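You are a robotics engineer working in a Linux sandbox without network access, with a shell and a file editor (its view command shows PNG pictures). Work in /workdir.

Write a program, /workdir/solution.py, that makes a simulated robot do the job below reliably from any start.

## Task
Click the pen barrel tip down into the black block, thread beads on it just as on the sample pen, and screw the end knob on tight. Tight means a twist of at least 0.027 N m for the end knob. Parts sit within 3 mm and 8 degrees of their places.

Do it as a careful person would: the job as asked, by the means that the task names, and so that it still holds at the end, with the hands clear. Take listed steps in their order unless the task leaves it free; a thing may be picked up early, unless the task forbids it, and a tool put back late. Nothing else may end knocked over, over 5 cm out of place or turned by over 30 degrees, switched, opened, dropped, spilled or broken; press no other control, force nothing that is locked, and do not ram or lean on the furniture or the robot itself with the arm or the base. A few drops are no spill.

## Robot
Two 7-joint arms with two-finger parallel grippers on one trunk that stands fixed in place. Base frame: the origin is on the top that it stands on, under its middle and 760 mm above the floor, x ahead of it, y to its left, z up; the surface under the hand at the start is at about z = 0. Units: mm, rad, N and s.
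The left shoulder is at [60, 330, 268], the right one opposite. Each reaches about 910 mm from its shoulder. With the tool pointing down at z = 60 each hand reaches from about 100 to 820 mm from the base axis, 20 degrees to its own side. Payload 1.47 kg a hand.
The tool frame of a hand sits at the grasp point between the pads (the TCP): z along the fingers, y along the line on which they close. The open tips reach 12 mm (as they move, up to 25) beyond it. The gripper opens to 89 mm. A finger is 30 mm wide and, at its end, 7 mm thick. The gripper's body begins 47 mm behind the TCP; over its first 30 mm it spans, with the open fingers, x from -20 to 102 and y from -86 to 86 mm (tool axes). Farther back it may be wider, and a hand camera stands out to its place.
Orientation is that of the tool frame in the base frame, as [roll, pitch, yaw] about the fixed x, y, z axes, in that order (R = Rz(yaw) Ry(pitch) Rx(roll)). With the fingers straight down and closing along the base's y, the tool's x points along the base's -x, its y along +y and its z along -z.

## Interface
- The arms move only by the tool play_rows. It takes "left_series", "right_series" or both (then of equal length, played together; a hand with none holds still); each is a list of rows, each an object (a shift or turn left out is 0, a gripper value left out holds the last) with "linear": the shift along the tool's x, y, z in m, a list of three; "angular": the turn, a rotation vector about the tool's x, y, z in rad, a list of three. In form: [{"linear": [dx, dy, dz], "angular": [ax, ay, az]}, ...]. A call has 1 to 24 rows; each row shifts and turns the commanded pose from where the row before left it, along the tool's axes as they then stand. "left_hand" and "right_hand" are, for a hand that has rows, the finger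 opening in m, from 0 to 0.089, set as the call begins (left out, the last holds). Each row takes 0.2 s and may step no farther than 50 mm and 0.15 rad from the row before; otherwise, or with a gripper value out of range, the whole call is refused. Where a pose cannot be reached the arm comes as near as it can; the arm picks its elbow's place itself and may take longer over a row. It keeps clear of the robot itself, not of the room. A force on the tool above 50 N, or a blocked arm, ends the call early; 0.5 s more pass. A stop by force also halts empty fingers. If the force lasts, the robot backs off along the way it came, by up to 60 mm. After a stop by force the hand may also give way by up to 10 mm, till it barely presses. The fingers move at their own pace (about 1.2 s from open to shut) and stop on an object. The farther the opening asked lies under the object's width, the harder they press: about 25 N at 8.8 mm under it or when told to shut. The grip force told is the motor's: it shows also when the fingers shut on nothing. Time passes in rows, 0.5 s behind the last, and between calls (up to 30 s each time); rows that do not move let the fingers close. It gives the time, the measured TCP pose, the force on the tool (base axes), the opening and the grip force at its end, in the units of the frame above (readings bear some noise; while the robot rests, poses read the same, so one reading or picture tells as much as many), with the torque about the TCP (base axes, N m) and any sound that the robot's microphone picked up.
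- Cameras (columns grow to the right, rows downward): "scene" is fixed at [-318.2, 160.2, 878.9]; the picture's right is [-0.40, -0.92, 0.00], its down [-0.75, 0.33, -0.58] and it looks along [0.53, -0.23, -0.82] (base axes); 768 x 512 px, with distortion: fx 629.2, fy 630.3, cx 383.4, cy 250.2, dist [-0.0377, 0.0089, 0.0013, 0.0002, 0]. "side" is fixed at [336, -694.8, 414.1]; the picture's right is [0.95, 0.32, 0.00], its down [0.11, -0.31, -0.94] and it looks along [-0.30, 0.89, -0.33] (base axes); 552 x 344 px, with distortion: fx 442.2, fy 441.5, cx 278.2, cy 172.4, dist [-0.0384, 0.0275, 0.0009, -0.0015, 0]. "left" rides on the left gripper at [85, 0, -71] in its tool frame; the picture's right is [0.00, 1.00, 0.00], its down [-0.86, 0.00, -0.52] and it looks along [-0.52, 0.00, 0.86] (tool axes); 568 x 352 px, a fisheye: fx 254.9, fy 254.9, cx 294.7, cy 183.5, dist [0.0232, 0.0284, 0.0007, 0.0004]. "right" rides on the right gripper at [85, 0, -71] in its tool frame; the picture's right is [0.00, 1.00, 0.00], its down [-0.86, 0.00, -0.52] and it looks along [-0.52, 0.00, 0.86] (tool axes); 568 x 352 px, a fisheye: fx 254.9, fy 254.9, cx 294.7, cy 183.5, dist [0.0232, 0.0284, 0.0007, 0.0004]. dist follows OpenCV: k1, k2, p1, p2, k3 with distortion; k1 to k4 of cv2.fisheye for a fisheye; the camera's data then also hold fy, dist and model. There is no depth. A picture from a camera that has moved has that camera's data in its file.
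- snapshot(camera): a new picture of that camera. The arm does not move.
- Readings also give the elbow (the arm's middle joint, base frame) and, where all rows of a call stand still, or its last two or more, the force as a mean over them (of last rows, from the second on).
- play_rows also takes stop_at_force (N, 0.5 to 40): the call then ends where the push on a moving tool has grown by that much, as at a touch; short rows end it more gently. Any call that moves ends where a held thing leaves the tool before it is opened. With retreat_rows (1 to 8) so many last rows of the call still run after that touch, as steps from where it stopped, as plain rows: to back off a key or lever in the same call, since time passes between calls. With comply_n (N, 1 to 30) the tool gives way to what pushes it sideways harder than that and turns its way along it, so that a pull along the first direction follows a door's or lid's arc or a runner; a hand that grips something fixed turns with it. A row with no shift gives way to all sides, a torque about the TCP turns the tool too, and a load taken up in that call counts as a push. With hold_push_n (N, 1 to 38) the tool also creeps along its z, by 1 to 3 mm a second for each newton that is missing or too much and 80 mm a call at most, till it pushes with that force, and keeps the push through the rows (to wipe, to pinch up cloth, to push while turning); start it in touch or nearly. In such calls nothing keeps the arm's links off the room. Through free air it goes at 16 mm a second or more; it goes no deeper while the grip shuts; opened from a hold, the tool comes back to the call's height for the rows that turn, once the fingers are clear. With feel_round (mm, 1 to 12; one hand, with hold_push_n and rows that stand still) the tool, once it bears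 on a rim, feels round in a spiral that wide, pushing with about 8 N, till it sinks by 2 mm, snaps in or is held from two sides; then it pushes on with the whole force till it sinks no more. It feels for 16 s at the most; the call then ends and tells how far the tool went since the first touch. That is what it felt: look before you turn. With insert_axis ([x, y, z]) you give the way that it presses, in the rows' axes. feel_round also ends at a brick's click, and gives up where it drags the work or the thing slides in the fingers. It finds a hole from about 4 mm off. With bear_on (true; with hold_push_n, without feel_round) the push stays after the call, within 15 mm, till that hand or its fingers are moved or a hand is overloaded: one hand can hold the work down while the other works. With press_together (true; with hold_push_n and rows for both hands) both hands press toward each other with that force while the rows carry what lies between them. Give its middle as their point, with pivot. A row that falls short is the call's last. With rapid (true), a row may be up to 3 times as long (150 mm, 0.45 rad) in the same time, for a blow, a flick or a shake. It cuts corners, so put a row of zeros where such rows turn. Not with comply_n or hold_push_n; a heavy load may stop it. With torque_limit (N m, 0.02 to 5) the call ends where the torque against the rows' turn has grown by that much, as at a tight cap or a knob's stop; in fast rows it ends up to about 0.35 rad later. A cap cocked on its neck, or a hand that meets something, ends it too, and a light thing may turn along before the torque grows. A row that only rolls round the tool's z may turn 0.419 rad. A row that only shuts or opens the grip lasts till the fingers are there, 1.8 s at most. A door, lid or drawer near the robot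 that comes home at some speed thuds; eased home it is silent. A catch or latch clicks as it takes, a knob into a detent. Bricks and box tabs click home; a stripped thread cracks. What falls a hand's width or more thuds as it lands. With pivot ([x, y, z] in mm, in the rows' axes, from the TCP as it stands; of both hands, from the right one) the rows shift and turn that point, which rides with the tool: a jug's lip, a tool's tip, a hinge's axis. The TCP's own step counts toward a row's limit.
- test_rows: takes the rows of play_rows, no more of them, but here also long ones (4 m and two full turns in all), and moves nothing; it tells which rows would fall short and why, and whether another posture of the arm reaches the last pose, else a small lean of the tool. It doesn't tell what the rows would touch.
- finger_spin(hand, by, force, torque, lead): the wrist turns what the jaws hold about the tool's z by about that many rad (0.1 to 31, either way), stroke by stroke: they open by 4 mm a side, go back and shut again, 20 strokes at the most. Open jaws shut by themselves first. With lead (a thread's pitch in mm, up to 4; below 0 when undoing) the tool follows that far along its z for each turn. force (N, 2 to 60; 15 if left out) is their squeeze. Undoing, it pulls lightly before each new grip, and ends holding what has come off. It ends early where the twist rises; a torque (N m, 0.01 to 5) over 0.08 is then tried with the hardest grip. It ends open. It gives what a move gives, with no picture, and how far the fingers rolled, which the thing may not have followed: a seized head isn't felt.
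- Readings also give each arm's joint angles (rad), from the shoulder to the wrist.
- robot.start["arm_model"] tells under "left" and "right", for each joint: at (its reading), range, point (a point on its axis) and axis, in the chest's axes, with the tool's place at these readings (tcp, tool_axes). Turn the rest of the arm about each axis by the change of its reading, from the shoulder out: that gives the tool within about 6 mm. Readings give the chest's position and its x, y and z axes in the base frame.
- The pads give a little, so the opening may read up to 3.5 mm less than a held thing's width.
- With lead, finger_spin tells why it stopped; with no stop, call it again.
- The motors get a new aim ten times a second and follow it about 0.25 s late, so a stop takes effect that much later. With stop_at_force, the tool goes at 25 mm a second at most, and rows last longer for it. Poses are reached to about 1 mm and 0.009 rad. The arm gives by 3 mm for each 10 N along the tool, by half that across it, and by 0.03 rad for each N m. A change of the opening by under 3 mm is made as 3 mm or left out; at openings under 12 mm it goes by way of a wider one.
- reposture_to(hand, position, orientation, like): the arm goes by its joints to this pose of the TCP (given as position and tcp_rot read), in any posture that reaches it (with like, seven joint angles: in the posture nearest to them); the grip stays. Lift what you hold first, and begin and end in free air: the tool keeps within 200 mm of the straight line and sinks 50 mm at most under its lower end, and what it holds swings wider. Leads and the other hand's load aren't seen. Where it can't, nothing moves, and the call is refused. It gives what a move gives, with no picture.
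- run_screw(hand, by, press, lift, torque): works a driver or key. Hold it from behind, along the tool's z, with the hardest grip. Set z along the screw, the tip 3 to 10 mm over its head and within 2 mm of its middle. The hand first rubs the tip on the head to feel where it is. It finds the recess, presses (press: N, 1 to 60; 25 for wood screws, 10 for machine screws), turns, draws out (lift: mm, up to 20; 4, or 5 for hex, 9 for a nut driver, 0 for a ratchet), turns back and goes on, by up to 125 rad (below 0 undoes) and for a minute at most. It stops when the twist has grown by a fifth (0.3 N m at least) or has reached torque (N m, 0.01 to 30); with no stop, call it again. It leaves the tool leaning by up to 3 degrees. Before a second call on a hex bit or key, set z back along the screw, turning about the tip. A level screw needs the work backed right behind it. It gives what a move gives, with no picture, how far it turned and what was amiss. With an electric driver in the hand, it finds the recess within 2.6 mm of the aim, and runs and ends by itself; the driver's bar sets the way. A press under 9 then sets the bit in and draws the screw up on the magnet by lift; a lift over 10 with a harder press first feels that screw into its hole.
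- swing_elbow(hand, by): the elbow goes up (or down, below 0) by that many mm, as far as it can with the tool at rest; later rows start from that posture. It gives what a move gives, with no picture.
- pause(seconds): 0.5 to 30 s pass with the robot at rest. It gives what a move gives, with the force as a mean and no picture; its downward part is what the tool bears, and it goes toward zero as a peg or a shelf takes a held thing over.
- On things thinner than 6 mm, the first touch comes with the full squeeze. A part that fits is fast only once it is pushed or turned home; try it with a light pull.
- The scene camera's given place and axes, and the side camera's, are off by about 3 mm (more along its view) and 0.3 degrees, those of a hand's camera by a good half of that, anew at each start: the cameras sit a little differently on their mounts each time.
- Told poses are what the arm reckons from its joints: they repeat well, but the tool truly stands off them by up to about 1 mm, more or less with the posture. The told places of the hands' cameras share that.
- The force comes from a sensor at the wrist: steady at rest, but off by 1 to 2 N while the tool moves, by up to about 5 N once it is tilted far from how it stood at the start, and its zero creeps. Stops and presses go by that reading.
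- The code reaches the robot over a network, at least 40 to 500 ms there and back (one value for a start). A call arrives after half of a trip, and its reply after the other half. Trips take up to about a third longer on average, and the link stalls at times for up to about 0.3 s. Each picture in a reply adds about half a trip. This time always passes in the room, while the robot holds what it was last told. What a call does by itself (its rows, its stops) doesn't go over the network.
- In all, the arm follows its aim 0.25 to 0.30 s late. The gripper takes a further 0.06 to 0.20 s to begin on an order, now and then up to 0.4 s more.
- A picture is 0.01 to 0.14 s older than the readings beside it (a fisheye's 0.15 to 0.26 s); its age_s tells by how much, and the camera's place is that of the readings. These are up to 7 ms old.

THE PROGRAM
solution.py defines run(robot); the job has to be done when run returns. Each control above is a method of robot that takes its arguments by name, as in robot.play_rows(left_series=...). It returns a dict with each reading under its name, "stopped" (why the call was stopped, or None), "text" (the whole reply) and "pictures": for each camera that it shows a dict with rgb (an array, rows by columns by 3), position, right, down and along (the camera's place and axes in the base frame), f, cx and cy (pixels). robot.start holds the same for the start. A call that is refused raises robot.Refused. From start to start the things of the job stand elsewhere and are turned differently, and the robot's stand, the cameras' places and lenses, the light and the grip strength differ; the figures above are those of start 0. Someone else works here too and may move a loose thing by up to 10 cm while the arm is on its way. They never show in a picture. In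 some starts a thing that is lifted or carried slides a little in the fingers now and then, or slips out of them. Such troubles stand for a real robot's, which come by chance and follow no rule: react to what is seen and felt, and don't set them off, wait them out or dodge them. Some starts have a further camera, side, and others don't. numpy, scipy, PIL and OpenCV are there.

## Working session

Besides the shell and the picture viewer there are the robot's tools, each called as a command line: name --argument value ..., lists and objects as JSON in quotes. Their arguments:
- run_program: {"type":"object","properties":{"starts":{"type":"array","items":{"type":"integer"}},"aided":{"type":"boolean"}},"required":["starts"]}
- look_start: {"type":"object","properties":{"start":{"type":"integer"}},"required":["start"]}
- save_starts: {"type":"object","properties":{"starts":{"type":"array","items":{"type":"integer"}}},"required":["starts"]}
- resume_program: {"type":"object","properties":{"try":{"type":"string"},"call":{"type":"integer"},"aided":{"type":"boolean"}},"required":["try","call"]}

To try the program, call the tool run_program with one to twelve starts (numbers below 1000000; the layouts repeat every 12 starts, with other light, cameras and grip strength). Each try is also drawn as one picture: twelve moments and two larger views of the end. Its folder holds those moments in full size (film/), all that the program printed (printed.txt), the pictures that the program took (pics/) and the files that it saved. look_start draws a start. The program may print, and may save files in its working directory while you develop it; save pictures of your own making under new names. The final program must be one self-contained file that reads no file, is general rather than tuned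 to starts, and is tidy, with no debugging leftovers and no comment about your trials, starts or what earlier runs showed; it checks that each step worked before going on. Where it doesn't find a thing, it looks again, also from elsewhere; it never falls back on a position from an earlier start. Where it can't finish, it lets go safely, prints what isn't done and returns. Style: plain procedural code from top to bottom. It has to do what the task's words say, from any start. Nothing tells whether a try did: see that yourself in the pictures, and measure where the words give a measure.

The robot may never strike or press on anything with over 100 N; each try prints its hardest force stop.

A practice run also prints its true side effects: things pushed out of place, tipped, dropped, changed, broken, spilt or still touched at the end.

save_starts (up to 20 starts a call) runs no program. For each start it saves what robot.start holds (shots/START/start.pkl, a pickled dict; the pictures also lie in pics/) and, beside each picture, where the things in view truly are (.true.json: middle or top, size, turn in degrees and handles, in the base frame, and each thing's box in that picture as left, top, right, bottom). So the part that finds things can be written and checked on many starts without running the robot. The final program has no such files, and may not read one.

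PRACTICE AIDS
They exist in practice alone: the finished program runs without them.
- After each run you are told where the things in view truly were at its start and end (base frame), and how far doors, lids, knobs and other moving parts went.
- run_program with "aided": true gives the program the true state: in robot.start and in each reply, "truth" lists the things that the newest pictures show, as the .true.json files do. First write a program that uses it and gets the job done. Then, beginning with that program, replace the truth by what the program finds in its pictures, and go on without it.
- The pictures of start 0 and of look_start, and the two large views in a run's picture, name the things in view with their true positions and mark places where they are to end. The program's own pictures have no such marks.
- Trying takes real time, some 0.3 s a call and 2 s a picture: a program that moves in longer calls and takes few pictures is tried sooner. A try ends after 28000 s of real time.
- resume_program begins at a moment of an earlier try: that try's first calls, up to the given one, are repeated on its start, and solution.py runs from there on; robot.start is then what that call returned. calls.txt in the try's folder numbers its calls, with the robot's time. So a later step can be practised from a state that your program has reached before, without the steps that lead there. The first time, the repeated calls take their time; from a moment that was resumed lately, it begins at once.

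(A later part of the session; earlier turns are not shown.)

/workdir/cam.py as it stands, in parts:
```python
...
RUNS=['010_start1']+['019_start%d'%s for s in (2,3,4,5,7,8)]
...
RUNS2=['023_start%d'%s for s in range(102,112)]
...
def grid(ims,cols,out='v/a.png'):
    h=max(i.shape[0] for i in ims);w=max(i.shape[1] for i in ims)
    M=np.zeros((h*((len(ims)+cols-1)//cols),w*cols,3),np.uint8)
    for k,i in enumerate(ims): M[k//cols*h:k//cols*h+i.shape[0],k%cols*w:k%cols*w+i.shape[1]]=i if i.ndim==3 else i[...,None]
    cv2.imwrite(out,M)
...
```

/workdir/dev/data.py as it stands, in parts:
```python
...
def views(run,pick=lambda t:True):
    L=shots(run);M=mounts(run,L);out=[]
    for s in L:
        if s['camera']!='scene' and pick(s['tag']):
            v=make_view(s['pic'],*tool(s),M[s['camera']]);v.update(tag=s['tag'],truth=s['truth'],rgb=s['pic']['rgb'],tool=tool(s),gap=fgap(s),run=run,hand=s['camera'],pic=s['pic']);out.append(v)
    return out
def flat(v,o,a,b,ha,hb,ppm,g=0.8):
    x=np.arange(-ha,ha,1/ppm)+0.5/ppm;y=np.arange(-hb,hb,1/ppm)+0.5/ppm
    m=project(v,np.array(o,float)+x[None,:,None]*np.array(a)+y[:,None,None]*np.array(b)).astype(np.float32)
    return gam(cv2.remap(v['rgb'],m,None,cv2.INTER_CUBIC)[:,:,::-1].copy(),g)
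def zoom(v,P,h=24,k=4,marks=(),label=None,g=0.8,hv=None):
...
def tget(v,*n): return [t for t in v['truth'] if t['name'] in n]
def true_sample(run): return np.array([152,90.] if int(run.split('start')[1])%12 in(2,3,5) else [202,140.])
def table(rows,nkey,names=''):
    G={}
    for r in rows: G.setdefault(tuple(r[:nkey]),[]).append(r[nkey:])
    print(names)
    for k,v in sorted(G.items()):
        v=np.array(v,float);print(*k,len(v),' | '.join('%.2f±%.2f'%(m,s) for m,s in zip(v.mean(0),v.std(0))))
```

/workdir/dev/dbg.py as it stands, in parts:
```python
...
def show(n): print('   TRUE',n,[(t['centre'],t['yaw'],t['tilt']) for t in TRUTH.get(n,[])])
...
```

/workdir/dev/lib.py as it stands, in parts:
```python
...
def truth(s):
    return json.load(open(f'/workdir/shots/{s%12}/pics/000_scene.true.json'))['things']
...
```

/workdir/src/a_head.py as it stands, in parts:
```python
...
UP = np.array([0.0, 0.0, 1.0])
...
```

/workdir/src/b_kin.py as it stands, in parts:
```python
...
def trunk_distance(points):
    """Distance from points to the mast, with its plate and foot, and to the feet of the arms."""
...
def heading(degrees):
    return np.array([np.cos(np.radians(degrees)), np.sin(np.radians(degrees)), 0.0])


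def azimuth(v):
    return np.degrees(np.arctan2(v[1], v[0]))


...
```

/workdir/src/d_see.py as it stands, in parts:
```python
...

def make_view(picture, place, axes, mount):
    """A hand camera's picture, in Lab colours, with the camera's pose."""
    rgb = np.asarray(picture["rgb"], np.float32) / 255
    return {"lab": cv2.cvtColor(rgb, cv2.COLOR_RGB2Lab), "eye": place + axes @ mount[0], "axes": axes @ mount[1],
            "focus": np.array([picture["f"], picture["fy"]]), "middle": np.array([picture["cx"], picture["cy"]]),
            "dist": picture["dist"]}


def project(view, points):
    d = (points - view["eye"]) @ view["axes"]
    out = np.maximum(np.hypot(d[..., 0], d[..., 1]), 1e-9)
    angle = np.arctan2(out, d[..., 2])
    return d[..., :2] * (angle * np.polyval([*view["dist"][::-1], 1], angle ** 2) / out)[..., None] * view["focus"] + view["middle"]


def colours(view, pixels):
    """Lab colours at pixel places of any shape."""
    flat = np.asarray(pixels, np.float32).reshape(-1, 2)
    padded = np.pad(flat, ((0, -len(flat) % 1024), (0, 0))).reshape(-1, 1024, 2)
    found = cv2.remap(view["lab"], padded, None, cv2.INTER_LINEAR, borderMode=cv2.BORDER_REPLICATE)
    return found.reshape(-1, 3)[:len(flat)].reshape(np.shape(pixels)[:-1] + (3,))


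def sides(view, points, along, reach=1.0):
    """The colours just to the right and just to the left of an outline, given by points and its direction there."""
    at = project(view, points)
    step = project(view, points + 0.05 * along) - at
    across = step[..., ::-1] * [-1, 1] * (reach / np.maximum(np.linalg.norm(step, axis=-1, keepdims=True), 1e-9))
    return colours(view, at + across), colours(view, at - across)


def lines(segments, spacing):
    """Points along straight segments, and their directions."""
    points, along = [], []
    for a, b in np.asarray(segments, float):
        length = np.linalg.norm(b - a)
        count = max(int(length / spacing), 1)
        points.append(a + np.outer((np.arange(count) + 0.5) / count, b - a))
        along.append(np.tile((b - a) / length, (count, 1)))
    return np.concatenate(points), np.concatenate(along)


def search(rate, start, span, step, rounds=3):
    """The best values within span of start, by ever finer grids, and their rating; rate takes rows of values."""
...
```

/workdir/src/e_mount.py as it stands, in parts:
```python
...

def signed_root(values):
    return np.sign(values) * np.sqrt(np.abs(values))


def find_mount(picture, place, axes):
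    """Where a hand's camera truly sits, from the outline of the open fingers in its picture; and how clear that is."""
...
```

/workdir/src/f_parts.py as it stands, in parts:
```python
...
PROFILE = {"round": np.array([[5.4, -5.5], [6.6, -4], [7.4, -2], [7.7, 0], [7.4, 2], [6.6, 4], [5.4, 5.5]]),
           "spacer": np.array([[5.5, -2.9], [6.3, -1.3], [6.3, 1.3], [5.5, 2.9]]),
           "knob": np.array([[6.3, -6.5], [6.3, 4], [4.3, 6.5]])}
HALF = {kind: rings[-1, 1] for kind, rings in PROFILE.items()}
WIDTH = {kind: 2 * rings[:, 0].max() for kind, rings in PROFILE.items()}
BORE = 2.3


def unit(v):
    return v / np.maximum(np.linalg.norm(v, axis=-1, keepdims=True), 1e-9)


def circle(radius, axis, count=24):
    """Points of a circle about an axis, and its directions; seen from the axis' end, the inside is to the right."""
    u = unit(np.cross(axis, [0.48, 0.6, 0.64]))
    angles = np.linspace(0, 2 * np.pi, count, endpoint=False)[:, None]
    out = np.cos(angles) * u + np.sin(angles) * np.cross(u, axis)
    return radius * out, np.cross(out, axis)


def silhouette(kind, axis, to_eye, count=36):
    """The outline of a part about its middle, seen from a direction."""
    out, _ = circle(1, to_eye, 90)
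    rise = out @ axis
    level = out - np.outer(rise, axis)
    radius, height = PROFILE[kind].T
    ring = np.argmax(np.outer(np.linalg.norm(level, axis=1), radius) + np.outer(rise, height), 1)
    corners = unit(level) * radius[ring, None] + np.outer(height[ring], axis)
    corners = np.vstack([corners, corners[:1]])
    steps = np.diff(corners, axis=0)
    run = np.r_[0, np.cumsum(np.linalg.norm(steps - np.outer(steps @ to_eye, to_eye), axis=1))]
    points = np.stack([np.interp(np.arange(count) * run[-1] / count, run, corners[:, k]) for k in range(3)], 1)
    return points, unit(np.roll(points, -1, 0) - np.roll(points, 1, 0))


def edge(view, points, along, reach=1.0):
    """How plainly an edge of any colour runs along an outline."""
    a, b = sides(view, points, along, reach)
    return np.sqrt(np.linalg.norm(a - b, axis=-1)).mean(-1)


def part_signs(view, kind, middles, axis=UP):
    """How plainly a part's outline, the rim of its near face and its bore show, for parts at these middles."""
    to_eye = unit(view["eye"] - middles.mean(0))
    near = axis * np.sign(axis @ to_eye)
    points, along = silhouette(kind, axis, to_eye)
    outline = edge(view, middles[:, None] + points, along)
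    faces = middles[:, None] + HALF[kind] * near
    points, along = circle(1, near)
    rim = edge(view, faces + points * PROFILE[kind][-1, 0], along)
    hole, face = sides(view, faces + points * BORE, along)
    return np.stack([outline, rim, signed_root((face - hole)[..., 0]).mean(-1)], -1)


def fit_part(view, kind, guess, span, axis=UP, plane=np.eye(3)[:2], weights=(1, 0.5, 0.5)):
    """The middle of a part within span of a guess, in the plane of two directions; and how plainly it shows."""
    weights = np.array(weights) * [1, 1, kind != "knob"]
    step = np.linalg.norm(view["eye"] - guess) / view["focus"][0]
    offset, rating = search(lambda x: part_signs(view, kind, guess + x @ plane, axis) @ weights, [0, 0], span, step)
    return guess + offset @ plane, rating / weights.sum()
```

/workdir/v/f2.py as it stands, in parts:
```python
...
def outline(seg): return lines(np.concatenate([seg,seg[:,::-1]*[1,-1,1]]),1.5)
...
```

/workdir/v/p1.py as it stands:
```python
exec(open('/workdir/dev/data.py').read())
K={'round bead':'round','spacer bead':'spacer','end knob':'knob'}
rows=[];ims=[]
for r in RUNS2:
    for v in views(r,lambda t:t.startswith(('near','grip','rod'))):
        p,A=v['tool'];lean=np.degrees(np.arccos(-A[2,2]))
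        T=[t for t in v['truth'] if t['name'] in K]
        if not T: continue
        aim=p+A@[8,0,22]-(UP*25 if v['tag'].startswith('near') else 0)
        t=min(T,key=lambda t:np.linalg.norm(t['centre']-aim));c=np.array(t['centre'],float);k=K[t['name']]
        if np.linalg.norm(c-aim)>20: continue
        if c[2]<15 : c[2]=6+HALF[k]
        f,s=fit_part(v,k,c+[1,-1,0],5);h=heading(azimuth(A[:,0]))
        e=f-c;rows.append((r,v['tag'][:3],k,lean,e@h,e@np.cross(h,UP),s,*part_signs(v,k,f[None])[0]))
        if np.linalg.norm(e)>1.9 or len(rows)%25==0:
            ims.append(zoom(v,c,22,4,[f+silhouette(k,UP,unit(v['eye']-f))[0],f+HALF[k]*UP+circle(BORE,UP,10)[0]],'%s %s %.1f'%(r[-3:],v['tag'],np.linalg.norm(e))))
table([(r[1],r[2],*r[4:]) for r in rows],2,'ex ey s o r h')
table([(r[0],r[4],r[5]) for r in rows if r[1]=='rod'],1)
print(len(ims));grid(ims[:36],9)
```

```bash
cd /workdir; python - <<'E'
s=open('src/f_parts.py').read()
s=s.replace('''    hole, face = sides(view, faces + points * BORE, along)
    return np.stack([outline, rim, signed_root((face - hole)[..., 0]).mean(-1)], -1)
''','''    return np.stack([outline, rim, edge(view, faces + points * BORE, along)], -1)
''').replace('BORE = 2.3','BORE = 2.35')
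open('src/f_parts.py','w').write(s)
E
cat > src/g_things.py <<'E'
# ---------------------------------------------------------------- seeing the sample, the block and the barrel

BLOCK_HALF, BLOCK_TOP = 35.0, 48.0
SHOULDER = 97.0  # height of the barrel's upper end in a pen that stands in its holder


def lattice(xs, ys, z):
    """Points of a level grid, indexed by x and y."""
    return np.stack(np.meshgrid(xs, ys, [z], indexing="ij"), -1)[:, :, 0].astype(float)


def in_sight(view, points):
    """Whether points fall into the part of the picture that the gripper leaves free."""
    u, v = np.moveaxis(project(view, points) - view["middle"], -1, 0)
    rows, columns = view["lab"].shape[:2]
    between = np.abs(u) < (view["gap"] / 2 - 3) * 1.75
    beside = np.abs(u) > view["gap"] * 1.3 + 35
    free = (v < 18) | (between & (v < 140)) | (beside & (v < 85))
    return free & (v > 4 - view["middle"][1]) & (np.abs(u + view["middle"][0] - columns / 2) < columns / 2 - 4) & (np.hypot(u, v) < 280)


def peaks(ratings, size, count):
    """Indices of the highest local maxima."""
    tops = np.argwhere(ratings == ndimage.maximum_filter(ratings, size))
    return [tuple(i) for i in tops[np.argsort(-ratings[tuple(tops.T)])][:count]]


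def upright_pen_rating(views, feet):
    """How much a column over each foot stands out in all views, and in the same colours."""
    points = feet[:, None] + np.outer(np.arange(55, 176, 5.0), UP)
    middles, contrasts = [], []
    for view in views:
        across = unit(np.cross(points - view["eye"], UP))
        left, a, b, right = (colours(view, project(view, points + across * d)) for d in (-11, -3.5, 3.5, 11))
        middles.append((a + b) / 2)
        contrast = np.minimum(np.linalg.norm(a - left, axis=-1), np.linalg.norm(b - right, axis=-1))
        contrasts.append(np.sqrt(contrast) * in_sight(view, points))
    return (np.mean(contrasts, 0) - 0.7 * np.sqrt(np.linalg.norm(np.std(middles, 0), axis=-1))).mean(-1)


def find_sample(views):
    feet = lattice(np.arange(-20, 420, 4), np.arange(-300, 300, 4), 0).reshape(-1, 3)
    foot = feet[np.concatenate([upright_pen_rating(views, feet[k:k + 2000]) for k in range(0, len(feet), 2000)]).argmax()]
    offset, rating = search(lambda x: upright_pen_rating(views, foot + x @ np.eye(3)[:2]), [0, 0], 4, 1, 1)
    return foot + [*offset, 0], rating


def placed(points, poses):
    """Points turned about z and shifted, for rows of x, y, z and yaw."""
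    turns = Rotation.from_euler("z", poses[:, 3:], degrees=True).as_matrix()
    return np.einsum("nab,mb->nma", turns, points) + poses[:, None, :3]


def hole_contrast(view, middles):
    points, along = circle(6.5, UP)
    hole, top = sides(view, middles[:, None] + points, along, 2)
    return signed_root((top - hole)[..., 0]).mean(-1)


def fit_block(views, guess, span):
    """The middle of the block's top and its yaw, and how plainly the dark square and its hole show."""
    corners = BLOCK_HALF * np.array([[1, 1, 0], [1, -1, 0], [-1, -1, 0], [-1, 1, 0], [1, 1, 0]])
    points, along = lines(list(zip(corners, corners[1:])), 8)

    def rate(poses):
        total = 0
        for view in views:
            inside, outside = sides(view, placed(points, poses), placed(along, poses * [0, 0, 0, 1]), 1.5)
            total += signed_root((outside - inside)[..., 0]).mean(-1) + hole_contrast(view, poses[:, :3])
        return total / len(views)

    best, rating = search(rate, [*guess[:2], BLOCK_TOP, 0], [span, span, 0, 45], [2, 2, 1, 5])
    return best[:3], best[3], rating


def find_block(views):
    points = lattice(np.arange(0, 380, 2), np.arange(-260, 260, 2), BLOCK_TOP)
    light = np.max([colours(view, project(view, points))[..., 0] * in_sight(view, points) for view in views], 0)
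    light[(light == 0) | (trunk_distance(points) < 0)] = 60
    fits = [fit_block(views, points[i], 14) for i in peaks(-ndimage.uniform_filter(light, 27), 15, 4)]
    return max(fits, key=lambda fit: fit[2])


E
sed -i 's/def make_view(picture, place, axes, mount):/def make_view(picture, place, axes, mount, opening=89.0):/; s/"dist": picture\["dist"\]}/"dist": picture["dist"], "gap": opening}/' src/d_see.py
cat > v/t1.py <<'E'
exec(open('/workdir/dev/data.py').read())
for r in RUNS2:
    V=views(r,lambda t:t in('over','block'));t0=time.time()
    f,s=find_sample(V[:2]);t1=time.time()
    feet=lattice(np.arange(-20,420,4),np.arange(-300,300,4),0);R=upright_pen_rating(V[:2],feet.reshape(-1,3)).reshape(feet.shape[:2])
    second=max(R[i] for i in peaks(R,9,9) if np.linalg.norm(feet[i]-f)>25)
    t2=time.time();b,yaw,bs=find_block(V[:2]);t3=time.time();T=tget(V[0],'steel pen block')[0]
    b2,y2,s2=fit_block(V[2:],b,6)
    print(r[-3:],f[:2]-true_sample(r),'%.1f %.1f'%(s,second),'| block',b[:2]-T['centre'][:2],'%.1f %.1f'%((yaw-T['yaw']+45)%90-45,bs),b2[:2]-T['centre'][:2],'%.1f %.1f hole %.1f'%((y2-T['yaw']+45)%90-45,s2,hole_contrast(V[2],b2[None])[0]),'t %.1f %.1f'%(t1-t0,t3-t2))
E
python v/t1.py
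```

```text
102 [0.  1.5] 3.5 1.6 | block [-29.    -1.75] 2.8 3.2 [-30.5  -1. ] 0.9 3.1 hole 0.8 t 0.3 0.4
103 [-1.  -0.5] 4.1 1.5 | block [-0.25  0.  ] 1.2 7.5 [-0.25 -1.25] 1.2 8.8 hole 4.6 t 0.3 0.4
104 [ 0.  -0.5] 3.8 1.6 | block [-74.   -11.25] 30.9 3.0 [-72.75  -8.  ] 7.8 2.8 hole 1.4 t 0.3 0.4
105 [-2.  1.] 3.8 1.5 | block [-2.5 -0.5] 0.9 6.5 [-0.5 -2. ] 0.2 7.7 hole 4.3 t 0.3 0.4
106 [-0.5  2.5] 3.8 1.3 | block [-0.75  0.5 ] 0.1 6.5 [ 0.   -1.25] 0.8 8.5 hole 4.5 t 0.3 0.4
107 [-1.  -0.5] 4.5 1.3 | block [-97.75  -6.25] 8.5 3.0 [-93.75  -5.  ] 9.1 3.0 hole 1.3 t 0.3 0.4
108 [0.  2.5] 4.1 1.5 | block [-99.5   4. ] 10.2 2.7 [-93.     4.75] 17.1 3.8 hole 1.4 t 0.3 0.4
109 [0.  1.5] 3.6 1.6 | block [-30.5  -6. ] 29.0 3.2 [-37.   0.] 5.9 3.2 hole 1.9 t 0.3 0.4
110 [194.5 -48. ] 2.5 1.6 | block [245.5  38. ] 42.5 4.3 [242.75  33.  ] 8.1 6.8 hole 4.2 t 0.3 0.4
111 [189.  -54.5] 2.6 1.4 | block [262.5   34.25] -16.0 3.2 [262.5   39.25] -26.0 2.3 hole 2.5 t 0.3 0.4
```

```bash
cd /workdir; cat > v/t2.py <<'E'
exec(open('/workdir/dev/data.py').read())
K={'round bead':'round','spacer bead':'spacer','end knob':'knob'}
ims=[]
for r in RUNS2[::2]+RUNS2[7:8]:
    V=views(r,lambda t:t in('block','high0'))[:2]
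    T=[t for t in V[0]['truth'] if t['name'] in K]
    c=np.mean([t['centre'] for t in T],0)
    for v in V: ims.append(flat(v,[*c[:2],14],[0,-1,0],[-1,0,0],100,80,2,1))
grid(ims,4)
E
python v/t2.py
```

```text
(no output)
```

View /workdir/v/a.png

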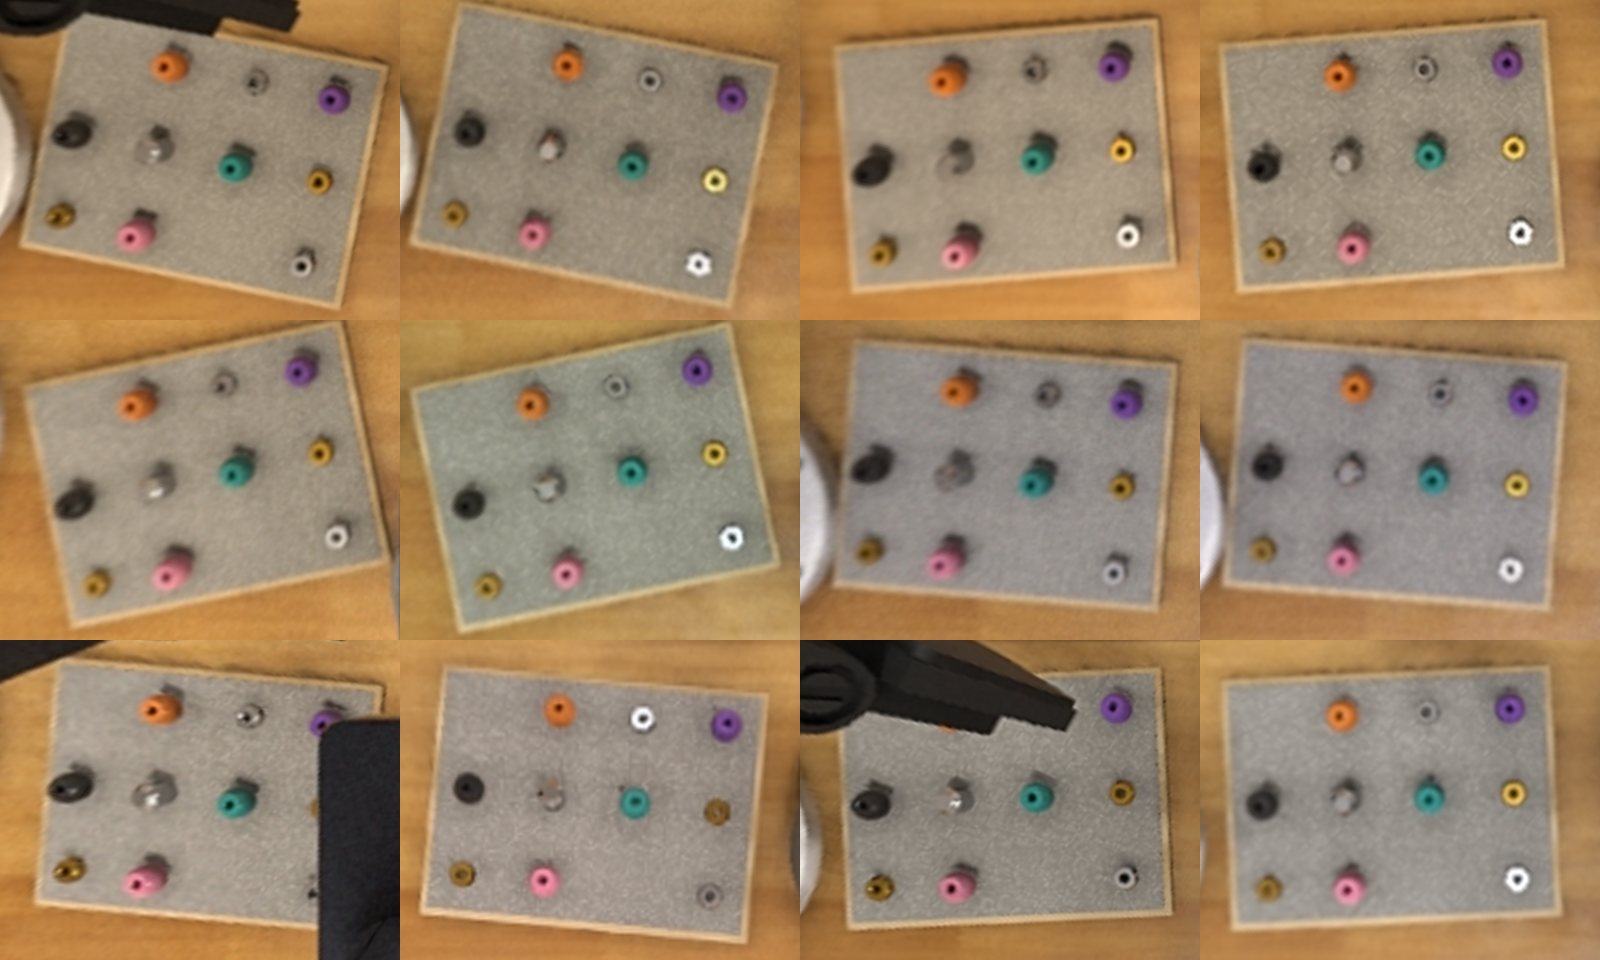

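```bash
cd /workdir; python - <<'E'
s=open('src/f_parts.py').read()
i=s.index('def fit_part')
s=s[:i]+'''def fit_part(views, kind, guess, span, axis=UP, plane=np.eye(3)[:2]):
    """The middle of a part within span of a guess, in the plane of two directions; and how plainly it shows."""
    weights = np.array([2, 1, kind != "knob"]) / (3 + (kind != "knob"))
    step = min(np.linalg.norm(view["eye"] - guess) / view["focus"][0] for view in views)

    def rate(offsets):
        return np.mean([part_signs(view, kind, guess + offsets @ plane, axis) @ weights for view in views], 0)

    offset, rating = search(rate, [0, 0], span, step)
    return guess + offset @ plane, rating


def tint(lab):
    """A colour in terms that change little with the strength of the light."""
    lab = np.median(np.reshape(lab, (-1, 3)), 0)
    return np.array([20 * np.log(lab[0] + 16), *(100 * lab[1:] / (lab[0] + 16))])


def part_tint(views, middle):
    found = []
    for view in views:
        to_eye = unit(view["eye"] - middle)
        found.append(colours(view, project(view, middle + np.vstack([circle(r, to_eye, 16)[0] for r in (3, 4, 5)]))))
    return tint(found)


def oddness(view, points):
    """How much a bead-sized spot differs from the ground round it, over a level grid of 1 mm."""
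    lab = colours(view, project(view, points))
    ground = cv2.medianBlur(np.uint8(np.clip(lab * 2 + [0, 128, 128], 0, 255)), 31) / 2 - [0, 64, 64]
    odd = np.sqrt(ndimage.gaussian_filter(np.linalg.norm(lab - ground, axis=-1), 0.7))
    out = np.hypot(*np.mgrid[-16:17, -16:17])
    spot, ring = out <= 6, (out >= 12) & (out <= 16)
    return cv2.filter2D(odd, -1, spot / spot.sum() - ring / ring.sum())


'''
open('src/f_parts.py','w').write(s)
E
cat > v/t3.py <<'E'
exec(open('/workdir/dev/data.py').read())
K={'round bead':'round','spacer bead':'spacer','end knob':'knob'}
rows=[];false=[];C={}
for r in RUNS2:
    V=views(r,lambda t:t in('high0','near0','high1','block'))
    V=[v for v in V if v['tag'] in('high0','block')][:2]
    if len(V)<2: continue
    T=[t for t in V[0]['truth'] if t['name'] in K];T=[t for t in V[1]['truth'] if t['name'] in K]
    c=np.mean([t['centre'] for t in T],0)
    P=lattice(c[0]+np.arange(-130,130),c[1]+np.arange(-150,150),12)
    W=[in_sight(v,P) for v in V]
    O=sum(oddness(v,P)*w for v,w in zip(V,W))/np.maximum(sum(W),1)
    for i in peaks(O,13,22):
        t=min(T,key=lambda t:np.linalg.norm(t['centre']-P[i]));d=np.linalg.norm((t['centre']-P[i])[:2])
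        U=[v for v,w in zip(V,W) if w[i]]
        if not U: continue
        F={k:fit_part(U,k,P[i]*[1,1,0]+(6+HALF[k])*UP,4) for k in PROFILE}
        S={k:np.mean([part_signs(v,k,F[k][0][None])[0] for v in U],0) for k in PROFILE}
        k=K[t['name']];tt=part_tint(U,F[k][0])
        name=k if d<5 else 'false'
        if name=='spacer': name+='G' if tt[2]>25 else 'S'
        if name=='round': name+='K' if np.hypot(*tt[1:])<20 else 'C';C.setdefault(round(np.degrees(np.arctan2(tt[2],tt[1]))/45) if name[-1]=='C' else 'k',[]).append(tt)
        else: C.setdefault(name,[]).append(tt)
        rows.append((name,O[i],*[F[k][1] for k in PROFILE],*[S[k][0] for k in PROFILE],S['spacer'][2]))
table(rows,1,'odd | rating r s k | outline r s k | bore')
for n in sorted({r[0] for r in rows}): print(n,'odd',np.sort([r[1] for r in rows if r[0]==n])[[0,1,-2,-1]],'best',np.bincount([np.argmax(r[2:5]) for r in rows if r[0]==n],minlength=3))
for k,v in C.items(): print(k,len(v),np.mean(v,0),np.std(v,0))
E
time python v/t3.py
```

```text
odd | rating r s k | outline r s k | bore
false 121 1.81±0.62 | 2.81±0.52 | 2.87±0.53 | 2.88±0.52 | 2.84±0.58 | 2.91±0.55 | 2.91±0.53 | 2.75±0.84
knob 1 2.27±0.00 | 2.95±0.00 | 3.10±0.00 | 3.12±0.00 | 3.11±0.00 | 3.20±0.00 | 3.16±0.00 | 3.36±0.00
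roundC 35 4.31±0.62 | 4.37±0.37 | 4.26±0.36 | 4.24±0.40 | 4.39±0.54 | 4.30±0.47 | 4.34±0.50 | 4.38±0.58
roundK 8 4.46±0.37 | 4.21±0.27 | 3.83±0.24 | 4.40±0.29 | 4.79±0.52 | 4.19±0.37 | 4.69±0.45 | 3.19±0.25
spacerG 16 3.56±0.71 | 3.99±0.44 | 4.69±0.54 | 3.96±0.43 | 3.62±0.28 | 4.58±0.41 | 3.93±0.34 | 4.94±0.94
spacerS 17 2.36±0.49 | 3.38±0.62 | 3.91±0.89 | 3.10±0.57 | 2.70±0.39 | 3.42±0.83 | 2.85±0.48 | 5.08±0.95
false odd [1.11 1.13 3.81 4.63] best [13 59 49]Traceback (most recent call last):
  File "/workdir/v/t3.py", line 26, in <module>
    for n in sorted({r[0] for r in rows}): print(n,'odd',np.sort([r[1] for r in rows if r[0]==n])[[0,1,-2,-1]],'best',np.bincount([np.argmax(r[2:5]) for r in rows if r[0]==n],minlength=3))
                                                         ~~~~~~~~~~~~~~~~~~~~~~~~~~~~~~~~~~~~~~~~^^^^^^^^^^^^^
IndexError: index 1 is out of bounds for axis 0 with size 1

real	0m10.205s
user	0m10.185s
sys	0m0.315s
```

```bash
cd /workdir; cat > v/t4.py <<'E'
exec(open('/workdir/dev/data.py').read())
K={'round bead':'round','spacer bead':'spacer','end knob':'knob'}
def cross(view,points,along,reach=1.0):
    at = project(view, points);step = reach*unit(project(view, points + 0.05 * along) - at);n=step[...,::-1]*[-1,1]
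    return [np.linalg.norm(colours(view,at+d)-colours(view,at-d),axis=-1) for d in (n,step)]
def e1(view,points,along,reach=1.0):
    a,b=cross(view,points,along,reach);return ((a*a-b*b)/(a*a+b*b+25)).mean(-1)
def e2(view,points,along,reach=1.0):
    a,b=cross(view,points,along,reach);return (np.sqrt(a)-np.sqrt(b)).mean(-1)
def e3(view,points,along,reach=1.0):
    a,b=cross(view,points,along,reach);return (np.log(a+4)-np.log(b+4)).mean(-1)
D=[]
for r in RUNS2:
    V=views(r,lambda t:t in('high0','high1','high2'))
    if len(V)<3: continue
    V=[V[0],V[-2],V[-1]]
    T=[t for t in V[-1]['truth'] if t['name'] in K and t['centre'][2]<50];T0=[t for t in V[0]['truth'] if t['name'] in K]
    c=np.mean([t['centre'] for t in T],0)
    P=lattice(c[0]+np.arange(-130,130),c[1]+np.arange(-150,150),12)
    W=[in_sight(v,P) for v in V]
    O=sum(oddness(v,P)*w for v,w in zip(V,W))/np.maximum(sum(W),1)
    for i in peaks(O,13,45):
        t=min(T0+T,key=lambda t:np.linalg.norm(t['centre']-P[i]));d=np.linalg.norm((t['centre']-P[i])[:2])
        U=[v for v,w in zip(V,W) if w[i]]
        if not U or (d<12 and not any(np.linalg.norm(np.subtract(u['centre'],t['centre']))<3 for u in T)) or 5<d<12 or trunk_distance(P[i])<10: continue
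        k=K[t['name']];tt=part_tint(U,P[i]);name=k if d<5 else 'false'
        if name=='spacer': name+='G' if tt[2]>25 else 'S'
        if name=='round': name+='K' if np.hypot(*tt[1:])<20 else 'C'
        D.append((name,U,P[i],O[i]))
for edge in (e1,e2,e3):
    rows=[]
    for name,U,p,o in D:
        F={k:fit_part(U,k,p*[1,1,0]+(6+HALF[k])*UP,3) for k in PROFILE}
        S={k:np.mean([part_signs(v,k,F[k][0][None])[0] for v in U],0) for k in PROFILE}
        rows.append((name,o,*[F[k][1] for k in PROFILE],*[S[k][0] for k in PROFILE],S['spacer'][2]))
    table(rows,1,'odd | rating r s k | outline r s k | bore')
    for n in sorted({r[0] for r in rows}): print('  ',n,'max',np.sort([max(r[2:5]) for r in rows if r[0]==n])[[0,1,2,-10 if n=='false' else -3,-2,-1]],'best',np.bincount([np.argmax(r[2:5]) for r in rows if r[0]==n],minlength=3))
E
time python v/t4.py
```

```text
odd | rating r s k | outline r s k | bore
false 169 1.07±0.48 | 0.09±0.07 | 0.12±0.08 | 0.10±0.07 | 0.12±0.10 | 0.13±0.10 | 0.12±0.09 | 0.07±0.06
knob 3 2.24±0.18 | 0.34±0.07 | 0.31±0.08 | 0.40±0.04 | 0.42±0.00 | 0.35±0.05 | 0.43±0.03 | 0.22±0.14
roundC 21 4.53±0.52 | 0.80±0.07 | 0.78±0.07 | 0.77±0.06 | 0.87±0.07 | 0.84±0.08 | 0.83±0.07 | 0.63±0.15
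roundK 7 4.84±0.27 | 0.71±0.05 | 0.65±0.07 | 0.71±0.04 | 0.86±0.04 | 0.81±0.06 | 0.81±0.05 | 0.38±0.17
spacerG 7 3.94±0.26 | 0.70±0.11 | 0.82±0.07 | 0.72±0.08 | 0.77±0.08 | 0.88±0.03 | 0.79±0.06 | 0.70±0.16
spacerS 14 2.43±0.56 | 0.49±0.14 | 0.60±0.14 | 0.48±0.14 | 0.46±0.12 | 0.57±0.16 | 0.49±0.14 | 0.68±0.15
   false max [0.01 0.02 0.02 0.27 0.3  0.31] best [ 12 105  52]
   knob max [0.33 0.42 0.43 0.33 0.42 0.43] best [0 0 3]
   roundC max [0.72 0.74 0.76 0.91 0.91 0.91] best [12  6  3]
   roundK max [0.67 0.69 0.7  0.75 0.78 0.78] best [3 1 3]
   spacerG max [0.71 0.75 0.81 0.83 0.9  0.93] best [0 7 0]
   spacerS max [0.4  0.43 0.43 0.74 0.86 0.87] best [ 1 13  0]
odd | rating r s k | outline r s k | bore
false 169 1.07±0.48 | 0.25±0.18 | 0.31±0.20 | 0.27±0.18 | 0.29±0.27 | 0.35±0.27 | 0.31±0.24 | 0.20±0.16
knob 3 2.24±0.18 | 0.93±0.21 | 0.87±0.28 | 1.12±0.19 | 1.05±0.03 | 0.96±0.15 | 1.09±0.05 | 0.61±0.38
roundC 21 4.53±0.52 | 2.67±0.40 | 2.51±0.34 | 2.40±0.36 | 2.92±0.58 | 2.73±0.47 | 2.69±0.50 | 2.18±0.64
roundK 7 4.84±0.27 | 2.31±0.25 | 2.03±0.25 | 2.29±0.22 | 3.04±0.41 | 2.73±0.31 | 2.69±0.30 | 0.82±0.43
spacerG 7 3.94±0.26 | 2.39±0.53 | 3.06±0.52 | 2.28±0.33 | 2.23±0.34 | 2.94±0.26 | 2.48±0.29 | 3.21±1.11
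spacerS 14 2.43±0.56 | 1.64±0.63 | 2.10±0.79 | 1.43±0.54 | 1.23±0.42 | 1.70±0.75 | 1.39±0.52 | 2.91±1.04
   false max [0.03 0.04 0.04 0.7  0.79 0.85] best [ 13 106  50]
   knob max [0.87 1.16 1.32 0.87 1.16 1.32] best [0 0 3]
   roundC max [2.18 2.25 2.36 3.23 3.23 3.3 ] best [14  6  1]
   roundK max [2.13 2.17 2.17 2.38 2.65 2.72] best [4 1 2]
   spacerG max [2.31 2.8  2.83 2.96 3.68 3.93] best [0 7 0]
   spacerS max [1.16 1.18 1.2  2.84 3.45 3.68] best [ 1 13  0]
odd | rating r s k | outline r s k | bore
false 169 1.07±0.48 | 0.11±0.08 | 0.14±0.09 | 0.12±0.08 | 0.13±0.12 | 0.16±0.12 | 0.14±0.11 | 0.09±0.07
knob 3 2.24±0.18 | 0.42±0.09 | 0.41±0.10 | 0.50±0.07 | 0.48±0.01 | 0.49±0.02 | 0.51±0.03 | 0.25±0.21
roundC 21 4.53±0.52 | 1.15±0.16 | 1.09±0.15 | 1.04±0.14 | 1.26±0.22 | 1.18±0.19 | 1.15±0.19 | 0.90±0.26
roundK 7 4.84±0.27 | 1.00±0.10 | 0.90±0.11 | 0.99±0.08 | 1.30±0.16 | 1.19±0.13 | 1.16±0.11 | 0.39±0.20
spacerG 7 3.94±0.26 | 1.00±0.20 | 1.26±0.19 | 0.98±0.14 | 1.01±0.15 | 1.26±0.11 | 1.08±0.12 | 1.23±0.38
spacerS 14 2.43±0.56 | 0.69±0.23 | 0.87±0.29 | 0.63±0.22 | 0.57±0.18 | 0.74±0.29 | 0.63±0.21 | 1.14±0.35
   false max [0.02 0.02 0.03 0.32 0.37 0.38] best [ 13 108  48]
   knob max [0.4  0.52 0.57 0.4  0.52 0.57] best [0 0 3]
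   roundC max [0.96 0.98 1.02 1.4  1.4  1.41] best [15  6  0]
   roundK max [0.92 0.94 0.95 1.04 1.13 1.17] best [4 1 2]
   spacerG max [0.97 1.13 1.19 1.25 1.52 1.53] best [0 7 0]
   spacerS max [0.53 0.53 0.53 1.12 1.38 1.42] best [ 1 13  0]
real	0m31.390s
user	0m31.312s
sys	0m0.360s
```

```bash
cd /workdir; python - <<'E'
s=open('src/d_see.py').read()
i=s.index('def sides');j=s.index('def lines')
s=s[:i]+'''def unit(v):
    return v / np.maximum(np.linalg.norm(v, axis=-1, keepdims=True), 1e-9)


def signed_root(values):
    return np.sign(values) * np.sqrt(np.abs(values))


def changes(view, points, along, reach=1.0):
    """How the colour changes across an outline (from its right to its left) and along it, at each of its points."""
    at = project(view, points)
    step = reach * unit(project(view, points + 0.05 * along) - at)
    return [colours(view, at + d) - colours(view, at - d) for d in (step[..., ::-1] * [1, -1], step)]


def edge(view, points, along, reach=1.0):
    """How plainly an edge of any colour follows an outline."""
    across, lengthwise = (np.sqrt(np.linalg.norm(c, axis=-1)) for c in changes(view, points, along, reach))
    return (across - lengthwise).mean(-1)


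def dark_edge(view, points, along, reach=1.0):
    """How plainly an outline has something dark to its right."""
    return signed_root(changes(view, points, along, reach)[0][..., 0]).mean(-1)


'''+s[j:]
open('src/d_see.py','w').write(s)
s=open('src/e_mount.py').read()
s=s.replace('''def signed_root(values):
    return np.sign(values) * np.sqrt(np.abs(values))


''','').replace('''
    def rate(offsets):
        inside, outside = sides(view, points - offsets[:, None], along)
        return signed_root((outside - inside)[..., 0]).mean(-1)

    offset, rating = search(rate, np.zeros(3), 7, 1, 4)''','''    offset, rating = search(lambda offsets: dark_edge(view, points - offsets[:, None], along), np.zeros(3), 7, 1, 4)''')
open('src/e_mount.py','w').write(s)
s=open('src/f_parts.py').read()
i=s.index('def unit');j=s.index('def circle');s=s[:i]+s[j:]
i=s.index('def edge');j=s.index('def part_signs');s=s[:i]+s[j:]
i=s.index('def oddness')
s=s[:i]+'''def roundness(view, points):
    """How plainly edges run round each place of a level 1 mm grid, at the distance of a part's outline."""
    lab = colours(view, project(view, points))
    slope = np.gradient(lab, axis=0) + 1j * np.gradient(lab, axis=1)
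    grain = (slope ** 2).sum(-1) / ((np.abs(slope) ** 2).sum(-1) + 1) ** 0.75
    offsets = np.arange(-9, 10)[:, None] + 1j * np.arange(-9, 10)
    ring = (np.abs(offsets) > 1) & (np.abs(offsets) < 8.5)
    kernel = ring * offsets ** 2 / np.maximum(np.abs(offsets), 1) ** 2 / ring.sum()
    return cv2.filter2D(grain.real, -1, kernel.real) + cv2.filter2D(grain.imag, -1, kernel.imag)


'''
open('src/f_parts.py','w').write(s)
s=open('src/g_things.py').read()
s=s.replace('''    hole, top = sides(view, middles[:, None] + points, along, 2)
    return signed_root((top - hole)[..., 0]).mean(-1)
''','''    return dark_edge(view, middles[:, None] + points, along, 1.5)
''').replace('''            inside, outside = sides(view, placed(points, poses), placed(along, poses * [0, 0, 0, 1]), 1.5)
            total += signed_root((outside - inside)[..., 0]).mean(-1) + hole_contrast(view, poses[:, :3])
''','''            total += dark_edge(view, placed(points, poses), placed(along, poses * [0, 0, 0, 1]), 1.5)
            total += hole_contrast(view, poses[:, :3])
''')
open('src/g_things.py','w').write(s)
E
sed -i "s/M\[s\['camera'\]\]);v.update/M[s['camera']],fgap(s));v.update/" dev/data.py
cat > v/t5.py <<'E'
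exec(open('/workdir/dev/data.py').read())
K={'round bead':'round','spacer bead':'spacer','end knob':'knob'}
ims=[]
for r in RUNS2:
    V=views(r,lambda t:t in('high0','high1','high2'))
    if len(V)<3: continue
    V=[V[0],V[-2],V[-1]]
    T=[t for t in V[-1]['truth'] if t['name'] in K and t['centre'][2]<50];T0=[t for t in V[0]['truth'] if t['name'] in K]
    c=np.mean([t['centre'] for t in T],0)
    P=lattice(c[0]+np.arange(-130,130),c[1]+np.arange(-150,150),13)
    W=[in_sight(v,P) for v in V]
    O=sum(roundness(v,P)*w for v,w in zip(V,W))/np.maximum(sum(W),1)*(trunk_distance(P)>8)
    out=[]
    for i in peaks(O,13,16):
        t=min(T0+T,key=lambda t:np.linalg.norm(t['centre']-P[i]));d=np.linalg.norm((t['centre']-P[i])[:2])
        out.append('%s%.2f'%(K[t['name']][0] if d<5 else '-',O[i]))
    print(r[-3:],' '.join(out))
E
time python v/t5.py; sed -i 's/f,s=fit_part(v,/f,s=fit_part([v],/' v/p1.py; python v/p1.py | head -11
```

```text
103 r2.52 r2.38 s2.17 r2.16 r1.86 s1.58 s1.41 k1.05 s1.04 r0.80 -0.75 -0.64 -0.59 -0.54 -0.46 -0.36
104 s2.94 r2.50 r2.48 s2.47 r2.23 r1.82 s1.51 s1.38 k1.10 r0.77 -0.65 -0.63 -0.63 -0.61 -0.59 -0.50
105 r2.60 r2.53 s2.23 r1.98 r1.76 s1.60 k1.50 s1.17 s0.94 r0.66 -0.59 -0.49 -0.48 -0.46 -0.43 -0.36
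106 r2.29 r2.28 r2.08 s2.00 r1.71 s1.63 k1.16 s1.03 s0.92 -0.71 r0.69 -0.64 -0.43 -0.40 -0.38 -0.38
109 s2.83 r2.52 r2.34 s2.27 r1.96 -1.76 r1.41 s1.35 s1.21 r1.08 k1.00 -0.64 -0.63 -0.60 -0.58 -0.54
110 r2.54 r2.40 r2.36 s2.24 s2.13 r1.91 s1.74 s1.57 r0.73 -0.71 -0.69 -0.67 -0.65 -0.64 -0.63 k0.62
111 r2.43 r2.35 r1.87 s1.83 r1.74 s1.59 s1.29 s0.92 k0.88 r0.76 -0.61 -0.58 -0.49 -0.45 -0.44 -0.43
ex ey s o r h
gri knob 9 -0.37±0.46 | -0.13±0.42 | 2.05±0.41 | 1.30±0.21 | 3.55±0.98 | 0.00±0.08
gri round 45 -0.23±0.85 | -0.10±0.45 | 1.50±0.31 | 1.16±0.35 | 1.63±0.45 | 2.07±0.70
gri spacer 33 -0.32±1.13 | -0.20±0.69 | 1.88±0.72 | 1.60±0.43 | 2.21±1.00 | 2.13±1.36
nea knob 9 0.24±1.32 | -0.42±0.47 | 1.27±0.59 | 0.89±0.40 | 2.03±1.31 | 0.05±0.08
nea round 46 -0.01±0.94 | -0.14±0.52 | 2.21±0.32 | 2.28±0.37 | 1.77±0.58 | 2.50±0.78
nea spacer 34 0.81±0.78 | 0.07±0.67 | 2.05±0.80 | 1.78±0.74 | 2.15±1.11 | 2.48±1.49
rod knob 9 -0.13±0.49 | -0.16±0.37 | 2.77±0.29 | 1.73±0.25 | 4.86±0.47 | 0.09±0.10
rod round 45 -0.08±0.73 | -0.17±0.47 | 2.31±0.60 | 1.58±0.48 | 2.87±0.86 | 3.19±0.96
rod spacer 32 -0.11±0.56 | -0.20±0.46 | 3.62±0.45 | 2.62±0.48 | 4.63±0.63 | 4.61±0.55

real	0m6.171s
user	0m6.186s
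sys	0m0.327s
```

```bash
cd /workdir; cat > src/h_rod.py <<'E'
ROD = 1.5  # radius of the barrel's rod


def fit_rod_tip(view, guess, span, bare):
    """The middle of the upright rod's end, at the guess' height, and how plainly it shows; bare is the rod's free length."""
    side = ROD * unit(np.cross(guess - view["eye"], UP))
    disc = circle(ROD - 0.15, UP, 16)
    shank = lines([[s - UP, s - min(bare, 14) * UP] for s in (side, -side)], 1)
    beyond = lines([[s + 3.5 * UP, s + 7 * UP] for s in (side, -side)], 1)

    def rate(offsets):
        tips = (guess + offsets @ np.eye(3)[:2])[:, None]
        end, below, above = (edge(view, tips + points, along) for points, along in (disc, shank, beyond))
        return 0.5 * end + 0.5 * below - 0.3 * np.maximum(above, 0)

    offset, rating = search(rate, [0, 0], span, 0.4)
    return guess + [*offset, 0], rating


E
cat > v/r1.py <<'E'
exec(open('/workdir/dev/data.py').read())
ims=[];R=[]
for r in RUNS2+RUNS[:3]:
    for v in views(r,lambda t:t.startswith('rod')):
        b=tget(v,'steel pen block') or tget(v,'pen barrel')
        if not b: continue
        c=np.array(b[0]['centre'][:2]+[180.5])
        st=[t['centre'][2]+t['size'][2]/2 for t in v['truth'] if 'bead' in t['name'] and 90<t['centre'][2]<178 and np.hypot(*(t['centre']-c)[:2])<6]
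        f,s=fit_rod_tip(v,c,6,180.5-max(st+[97]))
        R.append((s,v['tag']=='rodk',zoom(v,f,14,4,[f+circle(1.4,UP,6)[0]],'%s %.1f'%(r[-3:],s),0.9,18),np.linalg.norm(f-c)))
R.sort(key=lambda r:r[0]);print(len(R),np.percentile([r[0] for r in R],[0,5,25,50]),np.percentile([r[3] for r in R],[50,90,100]))
grid([r[2] for r in R if not r[1]][:42]+[r[2] for r in R if r[1]],14)
E
python v/r1.py
```

```text
116 [1.21 1.87 2.75 3.06] [1.04 2.66 6.58]
```

View /workdir/v/a.png

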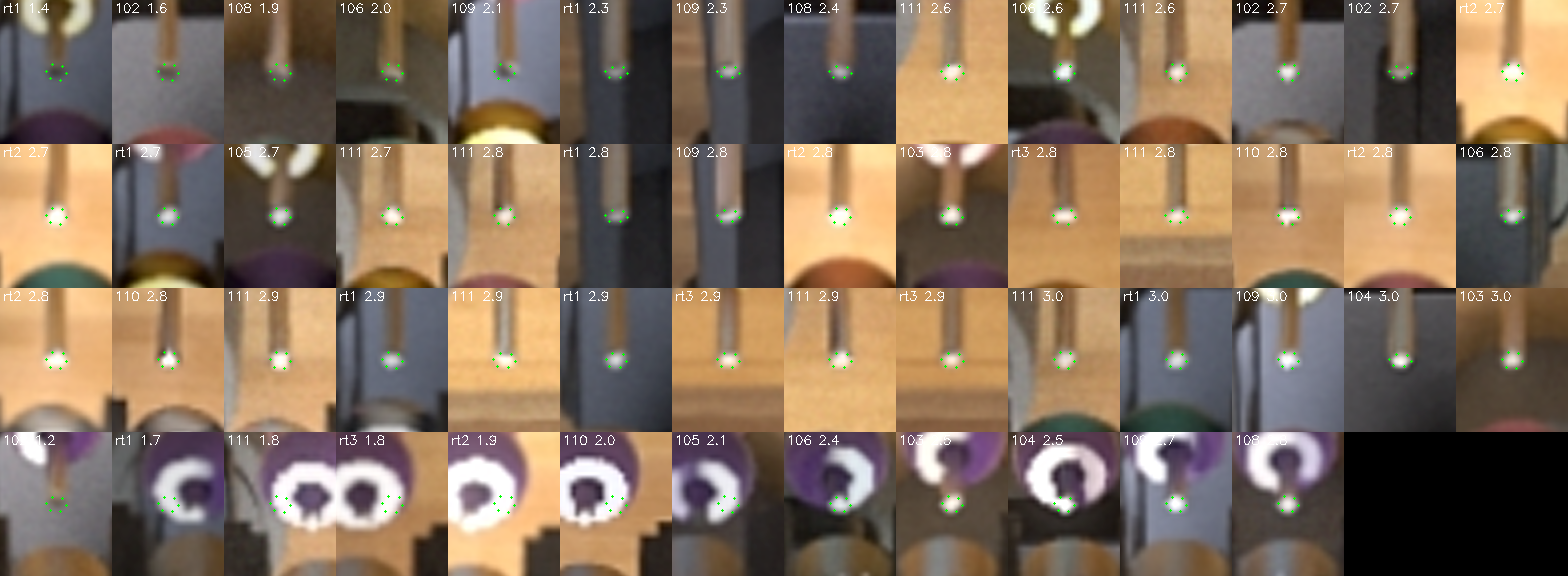

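```bash
cd /workdir; python - <<'E'
exec(open('/workdir/dev/data.py').read())
K={'round bead':'round','spacer bead':'spacer','end knob':'knob'}
for s in (0,5):
    print([(t['name'][0],t['size'][0],t['size'][2],t['centre'][2]) for t in truth(s) if t['name'] in K])
print(json.dumps([t for t in truth(0) if t['name']=='end knob'][0]))
R=[]
for r in RUNS2[1:]:
  for v in views(r,lambda t:t[:3] in('rod','nea')):
    p,A=v['tool'];T=[t for t in v['truth'] if t['name'] in K]
    if not T or r[-3:] in('109','108'): continue
    aim=p+A@[8,0,22]-(UP*25 if v['tag'].startswith('near') else 0)
    t=min(T,key=lambda t:np.linalg.norm(t['centre']-aim));c=np.array(t['centre'],float);k=K[t['name']]
    if np.linalg.norm(c-aim)>20: continue
    if c[2]<15 : c[2]=6+HALF[k]
    f,s=fit_part([v],k,c,4);h=heading(azimuth(A[:,0]))
    R.append((v['tag'],k,(f-c)@h,v['gap']))
table(R,2)
E
for s in 103 104 105 110 111; do grep -h "  rod" runs/023_start$s/log.txt | awk '{printf "%s ",$2}'; echo; done
```

```text
[('r', 16.0, 11.0, 12.0), ('s', 13.0, 6.0, 9.0), ('r', 16.0, 11.0, 12.0), ('s', 13.0, 6.0, 9.0), ('r', 16.0, 11.0, 12.0), ('s', 13.0, 6.0, 9.0), ('r', 16.0, 11.0, 12.0), ('s', 13.0, 6.0, 9.0), ('r', 16.0, 11.0, 12.0), ('e', 13.0, 13.0, 13.0)]
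[('r', 16.0, 11.0, 12.0), ('s', 13.0, 6.0, 9.0), ('r', 16.0, 11.0, 12.0), ('s', 13.0, 6.0, 9.0), ('r', 16.0, 11.0, 12.0), ('s', 13.0, 6.0, 9.0), ('r', 16.0, 11.0, 12.0), ('s', 13.0, 6.0, 9.0), ('r', 16.0, 11.0, 12.0), ('e', 13.0, 13.0, 13.0)]
{"name": "end knob", "centre": [82.0, 201.0, 13.0], "size": [13.0, 13.0, 13.0], "yaw": -94.0, "tilt": 0, "foot_top_z": [6.0, 19.0], "box": [239, 393, 249, 403]}

near0 round 6 0.18±0.59 | 22.90±0.15
near1 spacer 6 0.86±0.51 | 22.70±0.15
near2 round 6 0.08±0.73 | 22.72±0.21
near3 spacer 6 0.83±0.74 | 22.67±0.27
near4 round 6 -0.50±0.98 | 23.07±0.14
near5 spacer 6 0.50±0.68 | 23.07±0.21
near6 round 6 0.03±0.48 | 22.83±0.18
near7 spacer 6 1.39±0.49 | 22.83±0.18
near8 round 6 -0.16±0.46 | 23.00±0.22
neark knob 6 -0.01±0.51 | 22.88±0.31
rod0 round 6 -0.11±0.32 | 15.67±0.47
rod1 spacer 6 -0.08±0.34 | 12.50±0.41
rod2 round 6 0.21±0.50 | 15.53±0.11
rod3 spacer 6 -0.16±0.52 | 12.28±0.29
rod4 round 6 0.31±0.66 | 15.05±0.47
rod5 spacer 6 -0.03±0.48 | 12.85±0.08
rod6 round 6 -0.40±0.54 | 15.47±0.50
rod7 spacer 6 -0.17±0.24 | 12.28±0.40
rod8 round 6 0.09±0.60 | 15.40±0.49
rodk knob 6 -0.28±0.36 | 12.85±0.08
15.6 12.9 15.6 12.4 14.7 12.9 15.6 12.0 14.7 12.9 
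16.0 12.0 15.5 12.8 14.8 12.8 14.8 12.8 14.8 12.8 
16.1 12.9 15.6 12.4 14.7 12.9 16.1 12.0 16.1 12.9 
16.0 12.9 15.6 12.1 16.0 12.9 15.6 12.9 15.6 12.9 
14.7 12.3 15.3 12.0 15.3 12.9 15.9 12.0 15.6 12.9 
```

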